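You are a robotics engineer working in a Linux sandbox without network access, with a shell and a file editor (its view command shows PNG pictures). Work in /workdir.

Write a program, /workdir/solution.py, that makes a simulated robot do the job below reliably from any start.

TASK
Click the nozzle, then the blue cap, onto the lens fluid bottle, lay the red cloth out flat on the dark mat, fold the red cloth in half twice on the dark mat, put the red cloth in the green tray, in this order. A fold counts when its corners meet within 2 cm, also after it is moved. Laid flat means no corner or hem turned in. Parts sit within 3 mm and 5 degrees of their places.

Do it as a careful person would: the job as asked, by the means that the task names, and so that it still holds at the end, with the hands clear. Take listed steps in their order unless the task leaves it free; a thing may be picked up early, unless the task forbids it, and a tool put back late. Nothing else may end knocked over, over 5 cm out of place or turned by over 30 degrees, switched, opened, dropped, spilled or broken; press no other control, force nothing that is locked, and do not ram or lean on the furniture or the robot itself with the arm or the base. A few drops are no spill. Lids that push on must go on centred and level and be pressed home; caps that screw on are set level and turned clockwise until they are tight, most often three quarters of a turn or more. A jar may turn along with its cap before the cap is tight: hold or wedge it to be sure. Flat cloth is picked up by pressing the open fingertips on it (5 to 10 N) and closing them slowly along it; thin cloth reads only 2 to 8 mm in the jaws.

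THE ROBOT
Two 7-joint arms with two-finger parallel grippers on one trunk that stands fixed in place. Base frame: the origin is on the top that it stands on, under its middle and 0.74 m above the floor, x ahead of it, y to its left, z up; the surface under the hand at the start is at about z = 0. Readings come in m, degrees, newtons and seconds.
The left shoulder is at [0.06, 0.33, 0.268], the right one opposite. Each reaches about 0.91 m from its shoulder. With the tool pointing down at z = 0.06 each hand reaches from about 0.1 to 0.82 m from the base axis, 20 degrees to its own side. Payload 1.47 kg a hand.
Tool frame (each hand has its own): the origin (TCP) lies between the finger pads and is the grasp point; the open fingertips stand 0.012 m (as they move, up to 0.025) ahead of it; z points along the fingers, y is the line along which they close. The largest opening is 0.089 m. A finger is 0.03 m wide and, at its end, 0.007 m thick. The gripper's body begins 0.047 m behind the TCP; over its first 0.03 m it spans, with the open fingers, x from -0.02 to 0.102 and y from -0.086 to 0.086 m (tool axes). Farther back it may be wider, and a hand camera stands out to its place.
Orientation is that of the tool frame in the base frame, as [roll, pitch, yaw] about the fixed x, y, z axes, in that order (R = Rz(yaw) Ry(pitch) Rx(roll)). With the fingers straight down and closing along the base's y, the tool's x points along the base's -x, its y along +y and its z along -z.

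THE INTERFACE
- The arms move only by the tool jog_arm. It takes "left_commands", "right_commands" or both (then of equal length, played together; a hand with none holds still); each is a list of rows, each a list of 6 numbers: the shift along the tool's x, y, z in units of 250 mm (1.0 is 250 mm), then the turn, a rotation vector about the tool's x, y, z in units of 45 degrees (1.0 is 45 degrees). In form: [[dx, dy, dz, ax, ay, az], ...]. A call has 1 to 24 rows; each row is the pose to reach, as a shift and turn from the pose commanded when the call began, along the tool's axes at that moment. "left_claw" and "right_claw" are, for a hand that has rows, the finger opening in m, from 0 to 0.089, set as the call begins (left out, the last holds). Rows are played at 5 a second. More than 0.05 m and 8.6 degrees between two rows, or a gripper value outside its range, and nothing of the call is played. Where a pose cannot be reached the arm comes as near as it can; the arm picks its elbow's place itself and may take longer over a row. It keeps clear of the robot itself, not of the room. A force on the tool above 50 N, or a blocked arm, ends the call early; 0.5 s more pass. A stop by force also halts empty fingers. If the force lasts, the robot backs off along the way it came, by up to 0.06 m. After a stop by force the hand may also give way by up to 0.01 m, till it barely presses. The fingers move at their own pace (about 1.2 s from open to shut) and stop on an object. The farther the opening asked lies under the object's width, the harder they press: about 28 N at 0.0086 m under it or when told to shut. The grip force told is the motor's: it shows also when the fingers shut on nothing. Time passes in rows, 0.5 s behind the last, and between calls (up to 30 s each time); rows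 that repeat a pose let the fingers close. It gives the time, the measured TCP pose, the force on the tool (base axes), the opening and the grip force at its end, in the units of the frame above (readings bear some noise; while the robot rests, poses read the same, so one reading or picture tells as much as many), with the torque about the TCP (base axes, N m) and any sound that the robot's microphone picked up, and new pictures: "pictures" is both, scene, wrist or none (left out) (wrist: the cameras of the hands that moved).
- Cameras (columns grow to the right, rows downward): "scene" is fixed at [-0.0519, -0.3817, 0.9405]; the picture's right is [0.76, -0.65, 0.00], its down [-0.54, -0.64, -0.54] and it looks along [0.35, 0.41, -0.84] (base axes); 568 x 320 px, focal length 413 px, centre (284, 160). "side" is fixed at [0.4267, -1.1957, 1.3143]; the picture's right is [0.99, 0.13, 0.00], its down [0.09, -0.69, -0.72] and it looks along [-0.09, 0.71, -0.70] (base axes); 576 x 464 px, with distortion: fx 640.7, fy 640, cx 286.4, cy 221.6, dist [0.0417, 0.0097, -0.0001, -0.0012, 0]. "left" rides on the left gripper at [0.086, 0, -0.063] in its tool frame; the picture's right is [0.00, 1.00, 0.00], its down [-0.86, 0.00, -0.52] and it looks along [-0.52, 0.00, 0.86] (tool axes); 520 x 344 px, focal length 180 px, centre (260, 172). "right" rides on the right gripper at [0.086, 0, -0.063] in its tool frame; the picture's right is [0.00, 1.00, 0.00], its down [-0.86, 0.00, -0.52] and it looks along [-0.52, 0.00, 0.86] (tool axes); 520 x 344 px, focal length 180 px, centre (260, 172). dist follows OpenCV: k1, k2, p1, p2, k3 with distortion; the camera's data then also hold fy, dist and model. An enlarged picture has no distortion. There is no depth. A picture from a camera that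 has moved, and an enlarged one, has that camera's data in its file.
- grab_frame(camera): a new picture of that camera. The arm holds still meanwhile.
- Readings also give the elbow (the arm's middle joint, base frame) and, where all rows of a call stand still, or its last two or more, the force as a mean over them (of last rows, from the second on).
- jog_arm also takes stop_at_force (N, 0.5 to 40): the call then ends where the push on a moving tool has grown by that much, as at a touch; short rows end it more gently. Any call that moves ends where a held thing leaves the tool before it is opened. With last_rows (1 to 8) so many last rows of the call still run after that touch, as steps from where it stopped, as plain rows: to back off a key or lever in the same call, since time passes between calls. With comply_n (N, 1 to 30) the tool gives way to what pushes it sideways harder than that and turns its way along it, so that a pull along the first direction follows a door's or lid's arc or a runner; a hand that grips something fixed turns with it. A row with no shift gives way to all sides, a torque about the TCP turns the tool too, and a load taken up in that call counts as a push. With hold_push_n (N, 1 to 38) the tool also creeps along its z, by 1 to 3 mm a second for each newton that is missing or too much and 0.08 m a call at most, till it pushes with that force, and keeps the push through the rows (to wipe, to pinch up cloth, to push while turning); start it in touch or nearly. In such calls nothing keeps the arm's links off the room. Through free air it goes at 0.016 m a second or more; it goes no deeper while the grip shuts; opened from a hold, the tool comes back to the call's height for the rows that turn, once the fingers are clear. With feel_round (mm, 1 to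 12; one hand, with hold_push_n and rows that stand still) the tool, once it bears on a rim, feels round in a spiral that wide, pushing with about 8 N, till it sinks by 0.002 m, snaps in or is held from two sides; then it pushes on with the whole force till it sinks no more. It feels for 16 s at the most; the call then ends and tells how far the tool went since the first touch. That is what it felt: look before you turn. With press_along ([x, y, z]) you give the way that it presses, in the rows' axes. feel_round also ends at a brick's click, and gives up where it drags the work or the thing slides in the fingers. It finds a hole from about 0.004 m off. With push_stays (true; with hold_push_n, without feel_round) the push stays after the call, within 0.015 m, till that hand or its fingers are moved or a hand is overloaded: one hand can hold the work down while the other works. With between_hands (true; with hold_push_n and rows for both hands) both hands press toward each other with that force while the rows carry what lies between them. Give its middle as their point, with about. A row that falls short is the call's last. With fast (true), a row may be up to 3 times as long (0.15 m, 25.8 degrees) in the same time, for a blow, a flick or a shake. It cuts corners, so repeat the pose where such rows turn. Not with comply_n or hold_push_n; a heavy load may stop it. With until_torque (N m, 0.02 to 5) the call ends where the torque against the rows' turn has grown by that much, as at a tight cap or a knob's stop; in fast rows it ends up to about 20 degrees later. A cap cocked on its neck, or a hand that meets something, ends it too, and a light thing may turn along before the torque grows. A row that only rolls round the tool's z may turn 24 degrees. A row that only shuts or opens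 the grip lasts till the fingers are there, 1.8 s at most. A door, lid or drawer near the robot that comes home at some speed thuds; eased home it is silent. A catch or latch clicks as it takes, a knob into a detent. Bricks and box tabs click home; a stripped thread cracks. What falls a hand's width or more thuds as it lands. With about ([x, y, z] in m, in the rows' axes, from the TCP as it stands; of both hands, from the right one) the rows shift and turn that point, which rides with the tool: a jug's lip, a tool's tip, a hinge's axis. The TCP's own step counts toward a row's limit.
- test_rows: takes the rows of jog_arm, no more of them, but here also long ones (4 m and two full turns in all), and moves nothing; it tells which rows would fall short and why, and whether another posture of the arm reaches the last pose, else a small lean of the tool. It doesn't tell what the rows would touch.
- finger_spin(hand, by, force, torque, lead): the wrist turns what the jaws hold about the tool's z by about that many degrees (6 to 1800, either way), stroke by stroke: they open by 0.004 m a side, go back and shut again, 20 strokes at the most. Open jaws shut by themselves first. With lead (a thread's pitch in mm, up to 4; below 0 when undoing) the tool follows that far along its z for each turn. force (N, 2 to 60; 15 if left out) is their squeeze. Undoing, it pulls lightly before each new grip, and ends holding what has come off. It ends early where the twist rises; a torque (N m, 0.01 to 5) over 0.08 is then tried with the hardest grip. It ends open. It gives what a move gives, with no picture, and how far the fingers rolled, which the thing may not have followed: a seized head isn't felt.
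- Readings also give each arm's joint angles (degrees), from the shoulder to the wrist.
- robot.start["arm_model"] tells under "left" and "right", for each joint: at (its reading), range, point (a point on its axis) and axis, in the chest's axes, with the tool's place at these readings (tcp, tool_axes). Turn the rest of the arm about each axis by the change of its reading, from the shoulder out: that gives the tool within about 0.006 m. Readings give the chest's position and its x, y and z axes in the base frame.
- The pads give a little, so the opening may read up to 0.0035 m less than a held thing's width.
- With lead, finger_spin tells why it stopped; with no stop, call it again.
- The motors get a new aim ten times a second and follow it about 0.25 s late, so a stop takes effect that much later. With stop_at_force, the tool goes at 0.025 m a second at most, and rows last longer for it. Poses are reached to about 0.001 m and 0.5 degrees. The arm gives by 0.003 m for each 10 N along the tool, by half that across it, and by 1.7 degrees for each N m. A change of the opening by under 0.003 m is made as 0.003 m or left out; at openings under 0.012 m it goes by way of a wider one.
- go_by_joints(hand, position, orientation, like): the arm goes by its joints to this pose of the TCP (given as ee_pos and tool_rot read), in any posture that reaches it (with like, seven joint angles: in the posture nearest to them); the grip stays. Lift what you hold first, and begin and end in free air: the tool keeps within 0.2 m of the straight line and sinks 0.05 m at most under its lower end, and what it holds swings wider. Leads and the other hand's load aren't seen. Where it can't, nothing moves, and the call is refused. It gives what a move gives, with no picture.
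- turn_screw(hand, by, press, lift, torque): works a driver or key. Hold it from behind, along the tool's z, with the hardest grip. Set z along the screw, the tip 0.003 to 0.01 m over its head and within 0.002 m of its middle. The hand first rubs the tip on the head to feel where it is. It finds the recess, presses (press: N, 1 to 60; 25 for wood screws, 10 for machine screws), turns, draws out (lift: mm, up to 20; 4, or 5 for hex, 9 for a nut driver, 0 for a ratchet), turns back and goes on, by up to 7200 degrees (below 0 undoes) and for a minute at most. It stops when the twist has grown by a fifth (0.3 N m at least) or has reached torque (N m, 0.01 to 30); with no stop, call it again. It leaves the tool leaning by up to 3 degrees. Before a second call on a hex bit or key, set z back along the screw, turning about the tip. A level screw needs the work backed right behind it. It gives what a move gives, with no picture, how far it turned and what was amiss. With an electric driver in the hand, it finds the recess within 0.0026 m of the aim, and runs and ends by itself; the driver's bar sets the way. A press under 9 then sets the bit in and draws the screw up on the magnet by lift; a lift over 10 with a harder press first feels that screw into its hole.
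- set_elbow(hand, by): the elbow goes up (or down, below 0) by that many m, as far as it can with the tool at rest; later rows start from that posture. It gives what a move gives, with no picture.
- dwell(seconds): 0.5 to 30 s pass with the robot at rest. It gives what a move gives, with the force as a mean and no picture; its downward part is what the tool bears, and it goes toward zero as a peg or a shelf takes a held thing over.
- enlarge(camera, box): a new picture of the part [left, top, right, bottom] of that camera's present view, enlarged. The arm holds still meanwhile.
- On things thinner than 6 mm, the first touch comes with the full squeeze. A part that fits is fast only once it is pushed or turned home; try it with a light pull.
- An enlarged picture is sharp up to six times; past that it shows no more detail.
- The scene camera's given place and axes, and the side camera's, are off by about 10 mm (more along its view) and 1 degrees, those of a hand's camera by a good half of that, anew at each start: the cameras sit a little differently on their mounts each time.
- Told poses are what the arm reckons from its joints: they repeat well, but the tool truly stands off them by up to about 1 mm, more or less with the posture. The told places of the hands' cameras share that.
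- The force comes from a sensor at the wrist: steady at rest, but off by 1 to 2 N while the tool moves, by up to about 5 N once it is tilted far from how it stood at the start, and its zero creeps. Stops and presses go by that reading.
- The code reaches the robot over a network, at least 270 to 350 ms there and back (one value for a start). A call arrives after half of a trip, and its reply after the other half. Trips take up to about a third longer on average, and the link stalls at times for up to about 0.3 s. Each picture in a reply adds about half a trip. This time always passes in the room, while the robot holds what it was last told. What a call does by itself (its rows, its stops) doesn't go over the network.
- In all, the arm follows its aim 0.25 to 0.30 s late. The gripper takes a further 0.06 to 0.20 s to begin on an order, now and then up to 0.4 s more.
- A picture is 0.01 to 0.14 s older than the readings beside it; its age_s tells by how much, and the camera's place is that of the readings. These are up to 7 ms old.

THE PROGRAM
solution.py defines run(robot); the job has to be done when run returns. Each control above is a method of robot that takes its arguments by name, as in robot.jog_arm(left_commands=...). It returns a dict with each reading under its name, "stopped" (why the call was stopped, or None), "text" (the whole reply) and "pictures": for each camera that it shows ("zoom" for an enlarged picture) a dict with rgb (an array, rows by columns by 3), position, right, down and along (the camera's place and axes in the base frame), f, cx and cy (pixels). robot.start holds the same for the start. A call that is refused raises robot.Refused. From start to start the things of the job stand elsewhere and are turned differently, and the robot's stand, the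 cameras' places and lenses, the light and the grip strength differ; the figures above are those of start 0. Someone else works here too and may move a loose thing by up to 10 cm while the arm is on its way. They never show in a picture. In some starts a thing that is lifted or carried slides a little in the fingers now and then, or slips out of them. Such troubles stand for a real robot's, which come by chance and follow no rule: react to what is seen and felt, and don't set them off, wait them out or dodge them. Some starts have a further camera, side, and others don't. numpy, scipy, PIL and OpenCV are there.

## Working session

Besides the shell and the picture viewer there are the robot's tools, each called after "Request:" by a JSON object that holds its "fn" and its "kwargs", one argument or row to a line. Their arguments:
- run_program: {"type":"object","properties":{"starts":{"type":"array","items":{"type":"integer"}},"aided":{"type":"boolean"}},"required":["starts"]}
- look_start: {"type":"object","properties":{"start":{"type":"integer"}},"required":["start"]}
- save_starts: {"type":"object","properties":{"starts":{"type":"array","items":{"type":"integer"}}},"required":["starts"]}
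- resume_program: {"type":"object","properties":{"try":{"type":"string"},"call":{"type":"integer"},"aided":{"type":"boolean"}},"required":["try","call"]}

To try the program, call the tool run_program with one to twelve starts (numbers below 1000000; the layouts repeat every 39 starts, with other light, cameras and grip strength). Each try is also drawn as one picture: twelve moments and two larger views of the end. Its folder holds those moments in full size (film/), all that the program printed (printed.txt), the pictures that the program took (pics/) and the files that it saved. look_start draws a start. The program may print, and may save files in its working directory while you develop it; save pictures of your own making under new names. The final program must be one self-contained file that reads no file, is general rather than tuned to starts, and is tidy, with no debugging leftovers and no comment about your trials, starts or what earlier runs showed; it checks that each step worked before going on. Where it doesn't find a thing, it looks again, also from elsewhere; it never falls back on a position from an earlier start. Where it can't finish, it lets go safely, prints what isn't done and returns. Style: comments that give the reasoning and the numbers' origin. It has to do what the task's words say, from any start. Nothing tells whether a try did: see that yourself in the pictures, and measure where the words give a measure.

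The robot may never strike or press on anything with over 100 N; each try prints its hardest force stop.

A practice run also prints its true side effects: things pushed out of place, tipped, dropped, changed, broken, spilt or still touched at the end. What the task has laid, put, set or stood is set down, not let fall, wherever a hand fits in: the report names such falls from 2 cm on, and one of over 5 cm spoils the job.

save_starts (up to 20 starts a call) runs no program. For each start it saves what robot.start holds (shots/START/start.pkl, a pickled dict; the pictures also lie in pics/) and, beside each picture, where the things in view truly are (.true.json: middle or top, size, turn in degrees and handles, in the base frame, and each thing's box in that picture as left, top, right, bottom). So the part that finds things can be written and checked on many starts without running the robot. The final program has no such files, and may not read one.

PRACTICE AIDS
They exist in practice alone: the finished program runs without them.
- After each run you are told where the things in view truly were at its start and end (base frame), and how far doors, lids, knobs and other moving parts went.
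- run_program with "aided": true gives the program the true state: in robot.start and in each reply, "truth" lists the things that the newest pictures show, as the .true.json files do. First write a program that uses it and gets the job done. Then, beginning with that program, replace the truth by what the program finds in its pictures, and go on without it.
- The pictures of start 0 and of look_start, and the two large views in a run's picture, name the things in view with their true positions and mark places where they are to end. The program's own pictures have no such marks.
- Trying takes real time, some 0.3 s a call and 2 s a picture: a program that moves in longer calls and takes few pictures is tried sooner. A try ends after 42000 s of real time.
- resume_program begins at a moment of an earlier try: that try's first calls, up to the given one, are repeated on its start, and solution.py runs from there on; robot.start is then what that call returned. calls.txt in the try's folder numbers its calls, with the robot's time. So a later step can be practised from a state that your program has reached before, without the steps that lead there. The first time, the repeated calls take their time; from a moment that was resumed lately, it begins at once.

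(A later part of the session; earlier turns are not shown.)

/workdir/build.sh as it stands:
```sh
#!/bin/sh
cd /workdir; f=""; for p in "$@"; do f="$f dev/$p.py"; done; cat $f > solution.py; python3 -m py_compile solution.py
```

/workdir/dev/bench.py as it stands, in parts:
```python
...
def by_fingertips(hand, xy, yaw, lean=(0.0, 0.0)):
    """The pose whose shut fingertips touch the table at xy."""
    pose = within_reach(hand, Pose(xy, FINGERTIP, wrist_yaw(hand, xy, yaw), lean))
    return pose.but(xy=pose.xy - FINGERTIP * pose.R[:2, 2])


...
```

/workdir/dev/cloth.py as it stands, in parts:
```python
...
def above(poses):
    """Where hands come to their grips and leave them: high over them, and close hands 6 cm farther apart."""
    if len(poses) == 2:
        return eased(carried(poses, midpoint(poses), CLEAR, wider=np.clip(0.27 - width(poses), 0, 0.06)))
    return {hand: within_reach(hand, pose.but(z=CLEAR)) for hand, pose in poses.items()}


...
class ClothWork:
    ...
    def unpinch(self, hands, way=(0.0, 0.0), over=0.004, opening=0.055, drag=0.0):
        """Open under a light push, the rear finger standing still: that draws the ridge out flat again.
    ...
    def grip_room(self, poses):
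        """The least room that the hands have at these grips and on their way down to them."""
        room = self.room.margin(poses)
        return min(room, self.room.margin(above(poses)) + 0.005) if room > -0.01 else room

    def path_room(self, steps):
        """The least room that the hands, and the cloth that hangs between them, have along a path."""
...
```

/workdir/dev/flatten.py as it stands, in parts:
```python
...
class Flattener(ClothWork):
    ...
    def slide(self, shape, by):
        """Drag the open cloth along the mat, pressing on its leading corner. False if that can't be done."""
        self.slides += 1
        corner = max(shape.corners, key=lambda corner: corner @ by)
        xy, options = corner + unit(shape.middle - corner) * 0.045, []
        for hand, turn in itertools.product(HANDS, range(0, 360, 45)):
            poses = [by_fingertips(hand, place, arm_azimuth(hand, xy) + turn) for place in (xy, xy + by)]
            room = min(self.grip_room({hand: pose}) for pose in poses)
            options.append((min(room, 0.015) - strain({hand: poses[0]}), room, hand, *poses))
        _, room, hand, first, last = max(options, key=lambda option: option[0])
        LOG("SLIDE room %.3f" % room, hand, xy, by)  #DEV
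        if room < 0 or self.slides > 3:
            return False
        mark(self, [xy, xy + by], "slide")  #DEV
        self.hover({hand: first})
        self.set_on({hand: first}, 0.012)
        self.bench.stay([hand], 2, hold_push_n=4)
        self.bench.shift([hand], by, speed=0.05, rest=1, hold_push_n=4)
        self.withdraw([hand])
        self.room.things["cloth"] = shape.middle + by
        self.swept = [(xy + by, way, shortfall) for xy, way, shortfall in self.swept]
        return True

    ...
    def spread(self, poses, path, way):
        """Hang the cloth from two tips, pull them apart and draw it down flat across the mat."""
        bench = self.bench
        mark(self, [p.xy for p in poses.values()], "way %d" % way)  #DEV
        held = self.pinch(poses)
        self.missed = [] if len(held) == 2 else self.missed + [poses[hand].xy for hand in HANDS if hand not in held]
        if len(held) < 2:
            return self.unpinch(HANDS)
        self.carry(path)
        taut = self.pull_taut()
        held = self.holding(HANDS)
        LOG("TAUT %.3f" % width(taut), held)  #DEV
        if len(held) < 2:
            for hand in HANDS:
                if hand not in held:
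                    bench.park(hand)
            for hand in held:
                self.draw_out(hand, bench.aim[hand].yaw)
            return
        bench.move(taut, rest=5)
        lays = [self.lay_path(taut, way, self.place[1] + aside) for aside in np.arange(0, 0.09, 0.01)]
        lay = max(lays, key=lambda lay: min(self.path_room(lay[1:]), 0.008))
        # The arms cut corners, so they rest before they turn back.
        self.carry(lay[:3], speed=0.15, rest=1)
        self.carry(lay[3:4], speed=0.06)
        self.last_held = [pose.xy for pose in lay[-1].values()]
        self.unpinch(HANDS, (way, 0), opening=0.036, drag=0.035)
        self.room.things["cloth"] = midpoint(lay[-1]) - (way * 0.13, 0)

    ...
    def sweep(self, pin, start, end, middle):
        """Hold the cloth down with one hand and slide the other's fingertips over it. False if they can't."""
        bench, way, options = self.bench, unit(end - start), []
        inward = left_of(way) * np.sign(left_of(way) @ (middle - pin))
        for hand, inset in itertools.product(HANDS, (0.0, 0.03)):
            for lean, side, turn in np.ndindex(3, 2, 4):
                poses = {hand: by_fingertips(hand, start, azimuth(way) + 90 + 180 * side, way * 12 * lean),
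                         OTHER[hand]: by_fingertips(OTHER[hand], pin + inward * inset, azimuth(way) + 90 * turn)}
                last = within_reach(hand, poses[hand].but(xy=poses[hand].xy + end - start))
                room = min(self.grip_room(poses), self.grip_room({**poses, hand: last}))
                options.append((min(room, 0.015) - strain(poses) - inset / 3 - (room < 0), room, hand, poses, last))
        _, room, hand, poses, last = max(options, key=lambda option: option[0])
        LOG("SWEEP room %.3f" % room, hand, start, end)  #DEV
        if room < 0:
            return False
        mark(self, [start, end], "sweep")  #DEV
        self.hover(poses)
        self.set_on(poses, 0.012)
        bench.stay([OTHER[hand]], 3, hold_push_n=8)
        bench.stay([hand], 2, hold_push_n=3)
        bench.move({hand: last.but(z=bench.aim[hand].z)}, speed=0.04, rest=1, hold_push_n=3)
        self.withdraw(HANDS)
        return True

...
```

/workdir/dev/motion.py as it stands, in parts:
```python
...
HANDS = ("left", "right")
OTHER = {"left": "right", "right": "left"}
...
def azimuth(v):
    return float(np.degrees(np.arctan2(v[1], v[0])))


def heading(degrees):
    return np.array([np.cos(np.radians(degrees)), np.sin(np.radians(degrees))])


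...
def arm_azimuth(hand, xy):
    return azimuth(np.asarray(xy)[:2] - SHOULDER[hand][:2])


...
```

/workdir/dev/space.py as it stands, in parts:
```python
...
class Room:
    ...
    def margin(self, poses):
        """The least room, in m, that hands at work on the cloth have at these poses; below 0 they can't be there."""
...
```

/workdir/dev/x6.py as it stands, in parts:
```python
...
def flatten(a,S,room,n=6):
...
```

```bash
cd /workdir && cat dev/clothsee.py dev/bench.py; cat tools/dry.py
```

```text
SIDE = 0.29     # the cloth is a square of this side


class Tip:
    """A point where the cloth's outline turns outward sharply."""

    def __init__(self, shape, index):
        line, count = shape.line, len(shape.line)
        self.index = index
        fits = []
        for way in (1, -1):
            arm = line[(index + way * np.arange(3, 15)) % count]
            middle = arm.mean(axis=0)
            axis = np.linalg.svd(arm - middle)[2][0]
            fits.append((middle, axis * np.sign(axis @ (arm[-1] - arm[0]))))
        (p, a), (q, b) = fits
        self.arms = (a, b)
        self.angle = float(np.degrees(np.arccos(np.clip(a @ b, -1, 1))))
        self.inward = unit(a + b + 0.01 * left_of(a - b))
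        self.xy = line[index]
        apex = p + a * np.linalg.lstsq(np.c_[a, -b], q - p, rcond=None)[0][0]
        if dist(apex, self.xy) < 0.005:
            self.xy = apex
        # The odds of a true corner lying flat fall with the sheen and with the angle's distance from
        # a right one (a logistic fit on tips whose kind was known).
        odds = np.exp(-2.7 - min(abs(self.angle - 88), 40) / 19) / (self.sheen(shape) + 0.005)
        self.chance = odds / (1 + odds)

    def sheen(self, shape):
        """How pale the rim is near the tip: a fold shines where it turns down, a hem doesn't."""
        near = (self.index + np.arange(-14, 15)) % len(shape.line)
        inward = np.array([unit(left_of(shape.line[(k + 2) % len(shape.line)] - shape.line[k - 2])) for k in near])
        # Cuts across the outline, from 4 mm outside to 10 mm inside.
        rgb = shape.plan.sample(shape.line[near, None] + np.linspace(-0.004, 0.01, 15)[:, None] * inward[:, None]) + 1
        pale = rgb[..., 1:].mean(axis=-1)
        rim = pale[:, 3:10].max(axis=1) - np.maximum(pale[:, 0], pale[:, -3:].mean(axis=1))
        body = (pale / rgb[..., 0])[:, 7:]
        return np.maximum(rim, 0).mean() / np.median(rgb[:, -4:, 0]) + np.clip(body - np.percentile(body, 20), 0, 1).mean()


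class Shape:
    """The cloth as one picture shows it from above."""

    def __init__(self, plan, mask):
        self.plan, self.mask = plan, mask
        self.area = mask.sum() * plan.step ** 2
        self.middle = plan.place(np.argwhere(mask).mean(axis=0)[::-1])
        raw = ndimage.gaussian_filter1d(plan.place(outline(mask)), 1.2, axis=0, mode="wrap")
        if cv2.contourArea(raw.astype(np.float32), oriented=True) < 0:
            raw = raw[::-1]
        raw = np.vstack([raw, raw[:1]])
        run = np.r_[0, np.cumsum(np.linalg.norm(np.diff(raw, axis=0), axis=1))]
        # The outline runs counterclockwise with a point every 2 mm.
        self.line = np.stack([np.interp(np.arange(0, run[-1], 0.002), run, raw[:, k]) for k in (0, 1)], axis=1)
        ahead, behind = np.roll(self.line, -7, axis=0) - self.line, self.line - np.roll(self.line, 7, axis=0)
        turn = np.degrees(np.arctan2(behind[:, 0] * ahead[:, 1] - behind[:, 1] * ahead[:, 0],
                                     np.sum(behind * ahead, axis=1)))
        peaks = (turn > 35) & (turn == ndimage.maximum_filter1d(turn, 15, mode="wrap"))
        self.tips = [Tip(self, index) for index in np.flatnonzero(peaks)]
        self.whole = not (cv2.dilate(mask.astype(np.uint8), disc(4)) & ~plan.seen).any()
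        self.corners = self.fit_corners()
        self.sides = np.linalg.norm(np.roll(self.corners, -1, axis=0) - self.corners, axis=1)
        self.missing = np.array([-self.depth(corner) for corner in self.corners])

    def fit_corners(self):
        """Counterclockwise corners of the four straight lines that follow the outline best."""
        box = Rectangle.around(self.line).corners()
        corners = box
        for _ in range(2):
            along = np.roll(corners, -1, axis=0) - corners
            length = np.maximum(np.linalg.norm(along, axis=1), 1e-6)
            offset = self.line[:, None] - corners
            share = np.sum(offset * along, axis=2) / length ** 2
            away = np.abs(offset[..., 0] * along[:, 1] - offset[..., 1] * along[:, 0]) / length
            fits = []
            for side in range(4):
                points = self.line[(away.argmin(axis=1) == side) & (np.abs(share[:, side] - 0.5) < 0.4)]
                if len(points) < 10:
                    return box
                fits.append(cv2.fitLine((points * 1000).astype(np.float32), cv2.DIST_HUBER, 1.0, 0.01, 0.01)[:, 0])
            corners = np.array([(a[2:] + a[:2] * np.linalg.lstsq(np.c_[a[:2], -b[:2]], b[2:] - a[2:], rcond=None)[0][0])
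                                for a, b in zip(np.roll(fits, 1, axis=0), fits)], float) / 1000
            if np.abs(corners - box).max() > 0.05:
                return box
        return corners

    def follow(self, tip, way):
        """Indices of the outline's points from a tip on, counterclockwise (way 1) or clockwise (-1)."""
        return (tip.index + way * np.arange(150)) % len(self.line)

    def straight_run(self, tip, way):
        """How far from a tip the outline stays within 8 mm of a straight line."""
        points = self.line[self.follow(tip, way)] - tip.xy
        bent = (k for k in range(10, 150) if np.abs(points[:k] @ left_of(unit(points[k]))).max() > 0.008)
        return float(np.linalg.norm(points[next(bent, -1)]))

    def lane(self, side, share):
        """The ends of a line right across the cloth, from the opposite side to a place along this one."""
        a, b, c, d = np.roll(self.corners, -side, axis=0)
        return d + (c - d) * share, a + (b - a) * share

    def span(self, start, end):
        """How far from `start` toward `end` the cloth begins and ends, in a band 4 mm wide."""
        way, offsets = unit(end - start), self.line - start
        runs = (offsets @ way)[np.abs(offsets @ left_of(way)) < 0.002]
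        return (runs.min(), runs.max()) if len(runs) else (0.0, 0.0)

    def roughness(self, start, end):
        """How much the cloth's shading varies along a line; ridges and loose hems raise it."""
        light = np.log(self.plan.sample(np.linspace(start, end, 30)[None])[0, :, 0] + 5)
        return float(np.abs(np.diff(ndimage.gaussian_filter1d(light, 1))).sum())

    def depth(self, xy):
        """How far inside the outline a point lies (below 0: outside)."""
        return cv2.pointPolygonTest((self.line * 1000).astype(np.float32), tuple(np.asarray(xy) * 1000.0), True) / 1000


def find_cloth(picture, mat, around, reach, step=0.001, z=0.002):
    """The largest red patch near a place, or None. Other clothes lie left of the mat and don't count."""
    plan = Plan(picture, np.asarray(around) - reach, np.asarray(around) + reach, step, z)
    rgb = cv2.GaussianBlur(plan.rgb, (0, 0), 0.7)
    red = redness(rgb) * plan.seen
    patches = blobs(cv2.morphologyEx((red > 0.2).astype(np.uint8), cv2.MORPH_OPEN, disc(2)))
    core = next((patch for patch in itertools.islice(patches, 3)
                 if np.all(plan.place(np.argwhere(patch).mean(axis=0)[::-1]) < mat.middle + 0.28)), None)
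    if core is None or core.sum() * step ** 2 < 0.004:
        return None
    mask = red > 0.5 * np.median(red[core])
    # Where the cloth slopes away from the camera it shines pale pink, while the table is yellowish.
    r, g, b = np.moveaxis(rgb, -1, 0)
    pink = (r - g - np.abs(g - b) > 0.06 * r) & (g > 1.2 * np.median(g[core])) & plan.seen
    mask |= pink & (ndimage.distance_transform_edt(~mask) * step < 0.008)
    mask = cv2.morphologyEx(mask.astype(np.uint8), cv2.MORPH_CLOSE, disc(2))
    return Shape(plan, ndimage.binary_fill_holes(next(m for m in blobs(mask) if (m & core).any())))

FINGERTIP = 0.025   # nearly shut, the fingertips stand this far ahead of the TCP
CLEAR = 0.20        # at this height the fingers pass over everything on the table
NEAR = 0.42         # this near its shoulder a hand can swing and turn clear of the wall
# Views of the table before the robot (hand, place and height of the camera, yaw), each wrist turned three ways.
SURVEY = (("right", (0.36, 0.0), 0.36, -80), ("right", (0.26, -0.03), 0.40, 10), ("right", (0.28, 0.03), 0.42, 100),
          ("left", (0.38, 0.18), 0.45, 0), ("left", (0.36, 0.12), 0.36, -100), ("left", (0.38, 0.25), 0.40, 90))


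def drawn_in(hand, pose):
    return pose.but(xy=SHOULDER[hand][:2] + NEAR * heading(arm_azimuth(hand, pose.xy)), z=min(pose.z, 0.35), lean=(0, 0))


def by_fingertips(hand, xy, yaw, lean=(0.0, 0.0)):
    """The pose whose shut fingertips touch the table at xy."""
    pose = within_reach(hand, Pose(xy, FINGERTIP, wrist_yaw(hand, xy, yaw), lean))
    return pose.but(xy=pose.xy - FINGERTIP * pose.R[:2, 2])


def astride(hand, xy, yaw, lean=(0.0, 0.0)):
    """The pose whose open fingertips touch the table to both sides of xy.

    For reach it may only lean along the gap between them, or one finger would stay in the air. It
    then stands on the fingers' rear corners, 15 mm from their middle, so it goes forward for that.
    """
    yaw = wrist_yaw(hand, xy, yaw)
    for more in sorted(range(-39, 40, 3), key=abs):
        pose = Pose(xy + heading(yaw) * np.clip(more / 600, -0.01, 0.01), FINGERTIP, yaw, lean + heading(yaw) * more)
        pose = pose.but(xy=pose.xy - FINGERTIP * pose.R[:2, 2])
        if 0.148 < stretch(hand, pose) < 0.635:
            return pose
    return Pose(xy, FINGERTIP, yaw, lean)


class Bench(Arms):
    """The arms with their cameras, and what they have found out about the table."""

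    def __init__(self, robot):
        super().__init__(robot)
        self.room = Room()
        self.mounts = {hand: np.zeros(6) for hand in HANDS}
        # Where a hand waits: high, on its own side, out of the other hand's way and view.
        self.parking = {"left": Pose((0.26, 0.48), 0.28, 10), "right": Pose((0.33, -0.27), 0.30, 0)}

    def go(self, hand, pose):
        """Take an empty hand to a pose high over the table, with its fingers open. True if it got there."""
        if self.aim[hand].z < CLEAR - 0.01 or self.opening(hand) < OPEN - 0.005:
            self.move({hand: self.aim[hand].but(z=max(CLEAR, self.aim[hand].z))}, claw=OPEN)
        stops = [pose]
        if self.room.mat is not None and self.arc_room(hand, self.aim[hand], pose) < 0.02:
            stops = [drawn_in(hand, end) for end in (self.aim[hand], pose) if arm_radius(hand, end.xy) > NEAR + 0.01] + stops
        for stop in stops:
            try:
                if not self.swing(hand, stop):
                    return False
            except self.robot.Refused:
                if self.room.mat is None or self.room.before_wall(body(hand, within_reach(hand, stop))) > 0:
                    self.move({hand: within_reach(hand, stop)}, rest=1, stop_at_force=15)
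        return dist(self.aim[hand].p, pose.p) < 0.015

    def arc_room(self, hand, a, b):
        """Going by its joints, a hand swings round its shoulder; how far from the wall does it stay at the least?"""
        radius = max(arm_radius(hand, a.xy), arm_radius(hand, b.xy))
        bearings = np.linspace(arm_azimuth(hand, a.xy), arm_azimuth(hand, b.xy), 9)
        poses = [a.toward(b, t).but(xy=SHOULDER[hand][:2] + radius * heading(bearing))
                 for t, bearing in zip(np.linspace(0, 1, 9), bearings)]
        return min(self.room.before_wall(body(hand, pose)[:9]) for pose in poses)

    def park(self, hand):
        if dist(self.aim[hand].p, self.parking[hand].p) > 0.01:
            self.go(hand, self.parking[hand])

    def picture(self, hand):
        """A new picture. The camera's told place strays from the told tool by a millimetre, so it is worked out anew."""
        data = self.note(self.robot.grab_frame(camera=hand))["pictures"][hand]
        pose = self.measured(hand)
        return Picture({**data, "position": pose.p + pose.R @ CAMERA_IN_TOOL}, self.mounts[hand])

    def close_up(self, hand, picture, points, border=8):
        """An enlarged picture of the part of the present view that holds these points."""
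        pixels = picture.project(points)
        low = np.maximum(pixels.min(axis=0) - border, 0)
        high = np.minimum(pixels.max(axis=0) + border, picture.rgb.shape[1::-1])
        box = [int(edge) for edge in (*low, *high)]
        data = self.robot.enlarge(camera=hand, box=box)["pictures"]["zoom"]
        return Picture({**data, "position": picture.data["position"]}, self.mounts[hand])

    def look(self, hand, xy, height, yaw):
        if self.room.mat is not None:
            # The walls behind the mat and to its left leave no room to look from farther out.
            xy = np.minimum(xy, self.room.mat.middle + (0.17, 0.25))
        # Nor can the arm fold up so far as to look down close by its shoulder.
        xy = xy + heading(arm_azimuth(hand, xy)) * max(0.2 - arm_radius(hand, xy), 0)
        self.park(OTHER[hand])
        self.go(hand, camera_over(hand, xy, height, yaw))
        return self.picture(hand)

    def survey(self):
        """Find the mat and the tray, and calibrate both hand cameras on the mat's edges."""
        self.park("left")
        views = []
        for aside in (0.0, -0.06, 0.06):
            for hand, (x, y), height, yaw in SURVEY:
                views.append((hand, self.look(hand, (x, y + aside), height, yaw).data))
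            mat = find_mat([Picture(data) for _, data in views])
            if mat is not None:
                mounts, mat, error = calibrate(views, mat)
                LOG("CALIB", error, mat.middle, mat.size, mounts)  #DEV
                if error < 0.6 and dist(mat.size, MAT_SIZE) < 0.015:
                    self.mounts, self.room.mat = mounts, mat
                    self.parking["left"] = Pose((0.26, max(0.48, mat.middle[1] + 0.36)), 0.28, 10)
                    return self.find_tray()
        raise Failed("the dark mat is nowhere in sight")

    def find_tray(self):
        """Look for the tray beside the mat, and measure it from straight above."""
        mat = self.room.mat
        around = mat.middle + (0.1, -0.35) if self.room.tray is None else self.room.tray.middle
        for turn in (0, 0, -30, 30, 0):
            tray = spot_tray(self.look("right", around, 0.42, turn), mat)
            if tray is None:
                around = around + (-0.06, turn / 200)
            elif dist(tray.middle, around) < 0.07 and np.abs(tray.size - TRAY_SIZE).max() < 0.012:
                self.room.tray = Rectangle(tray.middle, tray.yaw, (TRAY_SIZE, TRAY_SIZE))
                LOG("TRAY", tray.middle, tray.yaw, tray.size, tr(self, "green tray"))  #DEV
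                return
            else:
                around = np.minimum(tray.middle, mat.middle + 0.2)
        # With the cloth over its rim the tray can't be measured, and its last place stands.
        if self.room.tray is None:
            raise Failed("the green tray is nowhere in sight")

    def touch(self, hand, pose, thickness=0.012):
        """Lower the hand at this place until the fingertips meet what lies there, no thicker than told."""
        # The force reading wavers while the tool moves, so a stop in mid-air is no touch.
        for _ in range(3):
            self.move({hand: pose.but(z=FINGERTIP - 0.02)}, speed=0.025, stop_at_force=3)
            if self.aim[hand].z < FINGERTIP + thickness:
                return True
        return False

    def shift(self, hands, by=(0.0, 0.0), up=0.0, **options):
        return self.move({hand: self.aim[hand].but(xy=self.aim[hand].xy + by, z=self.aim[hand].z + up)
                          for hand in hands}, **options)

    def rise(self, hands, z=CLEAR, **options):
        return self.move({hand: within_reach(hand, self.aim[hand].but(z=z)) for hand in hands}, **options)
import sys,json,glob,time,os,pickle,collections
os.chdir('/tmp'); g={}; exec(open('/workdir/solution.py').read(),g); globals().update(g)
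out=[]; g['LOG']=lambda *a:out.append(' '.join(map(str,a)))
for n in ('mark','offsets','sort_corners','keep','peek'): g[n]=lambda *a,**k:None
g['DEEP']=0.04
class Dry(Bench):
    def __init__(s,start):
        T={}
        for f in glob.glob(f'/workdir/shots/{start%39}/pics/*.true.json'):
            for t in json.load(open(f))['things']: T[t['name']]=t
        r=s.room=Room(); r.mat=Rectangle(T['dark mat']['top'][:2],0,(0.45,0.5)); r.tray=Rectangle(T['green tray']['centre'][:2],T['green tray']['yaw'],(0.222,0.222)); r.things=dict(bottle=np.array(T['lens fluid bottle']['centre'][:2]),cloth=0)
        s.parking={'left':Pose((0.26,max(0.48,r.mat.middle[1]+0.36)),0.28,10),'right':Pose((0.33,-0.27),0.30,0)}; s.aim=dict(s.parking); s.worst=1; s.reading=collections.defaultdict(float)
    def play(s,paths,claw=None,**o):
        for i in range(0,len(next(iter(paths.values()))),2):
            m=s.room.margin({**s.aim,**{h:p[i] for h,p in paths.items()}})
            if m<s.worst: s.worst=m; s.at={h:(p[i].p.round(2),round(p[i].yaw)) for h,p in paths.items()}
        for h,p in paths.items(): s.aim[h]=p[-1]
        return True
    def go(s,h,p): s.aim[h]=p; return True
    def can_go(s,g): return True
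    def touch(s,h,p,t=0): s.aim[h]=p
    def opening(s,h): return 0.003
if __name__=='__main__':
  for f in sorted(glob.glob('/workdir/runs/%s*/data.pkl'%sys.argv[1])):
    st=int(f.split('start')[1].split('/')[0]); row=[]
    for d in pickle.load(open(f,'rb')):
        if 'mid' not in d: continue
        b=Dry(st); sh=find_cloth(Picture(d['pic'],d['mount']),b.room.mat,d['mid'],0.26); C=np.array(d['truth']['own_corners'])
        for t in sh.tips: q=np.linalg.norm(C[:,:2]-t.xy,axis=1); t.k=int(np.argmin(q)) if q.min()<0.011 else None
        b=Dry(st); fl=Flattener(b); fo=Folder(b); out.clear(); V.now['stand']=True; t0=time.time()
        if d['tag']=='strip': r=('F2' if fo.fold_again(sh,heading(35)) is not None else 'noF2')
        elif d['tag']=='packet': r=('T'+[l for l in out if l.startswith('CARRY')][0][10:] if fo.to_tray(sh,heading(-60)) is not None else 'noT')
        elif d['tag']=='flat':
            it=iter([sh]); fl.view=lambda tag:next(it)
            try: fl.lay_flat(); r='F1' if fo.fold_once(sh) is not None else 'noF1'
            except StopIteration:
                p=[l for l in out if l.startswith(('PAIR','SWEEP','SLIDE'))]; r=('sw'+'x'*(len(p)-1) if p[-1].startswith('SW') else 'SLIDE' if p[-1].startswith('SL') else 'p'+''.join(x[0] for x in p[-1].split()[1:3])+('o' if 'True' in p[-1] else '')) if p else 'fetch'
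        else: continue
        if len(row)>15 and r[0] in 'ps': continue
        row.append('%.2f:%s%s%s'%(d['truth']['lies_open'],r,'{%d}'%(time.time()-t0) if time.time()-t0>4 else '','(%d)'%(b.worst*1000) if b.worst<-0.005 else ''))
        if b.worst<-0.008 and len(sys.argv)>2: print('    ',row[-1],b.at)
    print(st,*row)
```

```bash
cd /workdir && time python3 tools/dry.py 046 v 2>&1 | cut -c1-330
```

```text
11 0.31:p3h 0.54:p32 0.91:SLIDE 0.94:SLIDE 0.96:sw 0.98:F1 0.51:F2 0.29:T 0.003 tilt 35 lean [16.3119 32.2124]
     0.47:p01(-27) {'left': (array([0.22, 0.37, 0.03]), 122), 'right': (array([0.22, 0.04, 0.03]), 99)}
     0.72:p01(-27) {'left': (array([0.22, 0.37, 0.03]), 117), 'right': (array([0.22, 0.05, 0.03]), 75)}
     0.89:SLIDE(-31) {'right': (array([0.2 , 0.31, 0.17]), 74)}
     0.95:SLIDE(-22) {'right': (array([0.21, 0.29, 0.17]), 73)}
12 0.30:p3h(-6) 0.58:p02 0.47:p01(-27) 0.72:p01(-27) 0.72:p21 0.84:SLIDE 0.89:sw 0.89:SLIDE(-31) 0.95:SLIDE(-22) 0.75:p32 0.96:sw 0.95:SLIDE 0.96:sw 0.97:sw 0.97:sw
14 0.31:p3h 0.39:p32 0.93:sw 0.95:sw 0.98:F1 0.51:F2 0.27:T 0.003 tilt 35 lean [ 8.3626 32.6389]
     0.92:SLIDE(-10) {'left': (array([0.26, 0.29, 0.02]), -16)}
19 0.31:p3h 0.37:p2h 0.59:p01 0.92:sw 0.94:sw 0.92:SLIDE(-10) 0.95:sw 0.95:sw 0.96:sw 0.96:sw 0.97:sw 0.94:sw 0.96:sw 0.98:F1 0.51:F2 0.34:T 0.004 tilt 35 lean [ 9.9983 33.2259]
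21 0.30:p3h 0.52:p3N 0.72:p12 0.93:sw 0.94:sw 0.91:sw 0.91:sw 0.87:SLIDE 0.94:SLIDE 0.96:sw 0.98:F1 0.51:F2 0.26:T 0.004 tilt 35 lean [ 0.2641 30.1735]
22 0.28:p3h 0.45:p02 0.48:p21 0.48:p2N 0.42:p30 0.43:pNN 0.34:pN1 0.52:pN1 0.65:p21 0.65:p21 0.84:sw 0.88:sw 0.90:sw 0.90:sw 0.89:sw
23 0.30:p3h 0.50:p30 0.59:p21 0.83:SLIDE 0.82:SLIDE 0.83:SLIDE 0.85:SLIDE 0.86:SLIDE 0.83:sw 0.83:sw 0.84:sw 0.84:sw 0.85:sw 0.79:SLIDE 0.39:pNN
     0.52:p32(-26) {'left': (array([0.22, 0.38, 0.03]), 81), 'right': (array([0.22, 0.04, 0.03]), 112)}
25 0.28:p3h 0.52:p32(-26) 0.90:SLIDE 0.93:SLIDE 0.95:SLIDE 0.85:sw 0.88:SLIDE 0.96:sw 0.97:sw 0.98:F1 0.51:F2 0.26:T 0.003 tilt 35 lean [ 5.0819 33.5653]
26 0.31:p3h 0.47:p32 0.92:sw 0.96:sw 0.98:F1 0.51:F2 0.27:T 0.006 tilt 35 lean [-7.5629 32.2653]
     0.59:p32(-23) {'left': (array([0.22, 0.39, 0.03]), -96), 'right': (array([0.23, 0.06, 0.03]), 52)}
     0.68:pN0(-26) {'left': (array([0.22, 0.38, 0.03]), 83), 'right': (array([0.22, 0.04, 0.03]), 101)}
28 0.31:p3h 0.59:p32(-23) 0.30:pN2 0.68:pN0(-26) 0.80:SLIDE 0.82:SLIDE 0.88:SLIDE 0.87:SLIDE 0.92:SLIDE 0.94:sw 0.93:SLIDE 0.89:SLIDE 0.93:SLIDE 0.95:sw 0.98:F1 0.53:F2 0.27:T 0.003 tilt 20 lean [16.9982 15.1971]
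3 0.31:p3h 0.61:p30 0.92:SLIDE 0.95:sw 0.95:sw 0.71:pNN 0.78:sw 0.86:sw 0.87:sw 0.88:sw 0.88:sw 0.87:SLIDE 0.88:SLIDE 0.88:SLIDE 0.88:SLIDE
     0.51:p32(-33) {'left': (array([0.22, 0.34, 0.03]), -97), 'right': (array([ 0.22, -0.  ,  0.03]), 107)}
7 0.31:p3h 0.51:p32(-33) 0.94:SLIDE 0.97:sw 0.98:F1 0.51:F2 0.27:T 0.003 tilt 35 lean [15.3803 31.8004]
real	1m9.756s
user	1m6.909s
sys	0m1.506s
```

```bash
cd /workdir && python3 - <<'E'
import re
p='dev/flatten.py'; s=open(p).read()
s=s.replace('''        for hand, inset in itertools.product(HANDS, (0.0, 0.03)):
            for lean, side, turn in np.ndindex(3, 2, 4):
                poses = {hand: by_fingertips(hand, start, azimuth(way) + 90 + 180 * side, way * 12 * lean),
                         OTHER[hand]: by_fingertips(OTHER[hand], pin + inward * inset, azimuth(way) + 90 * turn)}
''','''        for hand, (inset, back) in itertools.product(HANDS, ((0.0, 0), (0.0, 14), (0.03, 14))):
            # The hand that holds may lean back toward its shoulder, out of the other arm's way.
            held = heading(arm_azimuth(OTHER[hand], pin)) * back
            for lean, side, turn in np.ndindex(3, 2, 4):
                poses = {hand: by_fingertips(hand, start, azimuth(way) + 90 + 180 * side, way * 12 * lean),
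                         OTHER[hand]: by_fingertips(OTHER[hand], pin + inward * inset, azimuth(way) + 90 * turn, held)}
''')
s=s.replace('''        self.unpinch(HANDS, (way, 0), opening=0.036, drag=0.035)
''','''        self.unpinch(HANDS, (way, 0), opening=0.036, drag=0.035 if self.path_room(lay[-1:]) > -0.005 else 0.0)
''')
s=s.replace('''            room = min(self.grip_room({hand: pose}) for pose in poses)
''','''            room = min(self.grip_room({hand: pose}) for pose in poses)
            room = min(room, self.room.margin({**self.bench.parking, **above({hand: poses[0]})}))
''')
open(p,'w').write(s)
E
./build.sh motion vision space clothsee things bench assemble cloth flatten fold devtools aid aid2 aid3 r19 && time python3 tools/dry.py 046 v 2>&1 | cut -c1-330
```

```text
11 0.31:p3h 0.54:p32 0.91:SLIDE 0.94:SLIDE 0.96:sw 0.98:F1 0.51:F2 0.29:T 0.003 tilt 35 lean [16.3119 32.2124]
     0.47:p01(-27) {'left': (array([0.22, 0.37, 0.03]), 122), 'right': (array([0.22, 0.04, 0.03]), 99)}
     0.72:p01(-27) {'left': (array([0.22, 0.37, 0.03]), 117), 'right': (array([0.22, 0.05, 0.03]), 75)}
12 0.30:p3h 0.58:p02 0.47:p01(-27) 0.72:p01(-27) 0.72:p21 0.84:SLIDE 0.89:sw 0.89:sw 0.95:sw 0.75:p32 0.96:sw 0.95:SLIDE 0.96:sw 0.97:sw 0.97:sw
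14 0.31:p3h 0.39:p32 0.93:sw 0.95:sw 0.98:F1 0.51:F2 0.27:T 0.003 tilt 35 lean [ 8.3626 32.6389]
19 0.31:p3h 0.37:p2h 0.59:p01 0.92:sw 0.94:sw 0.92:sw 0.95:sw 0.95:sw 0.96:sw 0.96:sw 0.97:sw 0.94:sw 0.96:sw 0.98:F1 0.51:F2 0.34:T 0.004 tilt 35 lean [ 9.9983 33.2259]
21 0.30:p3h 0.52:p3N 0.72:p12 0.93:sw 0.94:sw 0.91:sw 0.91:sw 0.87:SLIDE 0.94:sw 0.96:sw 0.98:F1 0.51:F2 0.26:T 0.004 tilt 35 lean [ 0.2641 30.1735]
22 0.28:p3h 0.45:p02 0.48:p21 0.48:p2N 0.42:p30 0.43:pNN 0.34:pN1 0.52:pN1 0.65:p21 0.65:p21 0.84:sw 0.88:sw 0.90:sw 0.90:sw 0.89:sw
23 0.30:p3h 0.50:p30 0.59:p21 0.83:sw 0.82:sw 0.83:sw 0.85:sw 0.86:sw 0.83:sw 0.83:sw 0.84:sw 0.84:sw 0.85:sw 0.79:SLIDE 0.39:pNN
     0.52:p32(-26) {'left': (array([0.22, 0.38, 0.03]), 81), 'right': (array([0.22, 0.04, 0.03]), 112)}
25 0.28:p3h 0.52:p32(-26) 0.90:SLIDE 0.93:SLIDE 0.95:SLIDE 0.85:sw 0.88:sw 0.96:sw 0.97:sw 0.98:F1 0.51:F2 0.26:T 0.003 tilt 35 lean [ 5.0819 33.5653]
26 0.31:p3h 0.47:p32 0.92:sw 0.96:sw 0.98:F1 0.51:F2 0.27:T 0.006 tilt 35 lean [-7.5629 32.2653]
     0.59:p32(-23) {'left': (array([0.22, 0.39, 0.03]), -96), 'right': (array([0.23, 0.06, 0.03]), 52)}
     0.68:pN0(-26) {'left': (array([0.22, 0.38, 0.03]), 83), 'right': (array([0.22, 0.04, 0.03]), 101)}
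28 0.31:p3h 0.59:p32(-23) 0.30:pN2 0.68:pN0(-26) 0.80:SLIDE 0.82:SLIDE 0.88:SLIDE 0.87:SLIDE 0.92:SLIDE 0.94:sw 0.93:SLIDE 0.89:sw 0.93:sw 0.95:sw 0.98:F1 0.53:F2 0.27:T 0.003 tilt 20 lean [16.9982 15.1971]
3 0.31:p3h 0.61:p30 0.92:sw 0.95:sw 0.95:sw 0.71:pNN 0.78:SLIDE 0.86:sw 0.87:sw 0.88:sw 0.88:sw 0.87:SLIDE 0.88:SLIDE 0.88:SLIDE 0.88:SLIDE
     0.51:p32(-33) {'left': (array([0.22, 0.34, 0.03]), -97), 'right': (array([ 0.22, -0.  ,  0.03]), 107)}
7 0.31:p3h 0.51:p32(-33) 0.94:SLIDE 0.97:sw 0.98:F1 0.51:F2 0.27:T 0.003 tilt 35 lean [15.3803 31.8004]
real	1m23.763s
user	1m20.615s
sys	0m1.488s
```

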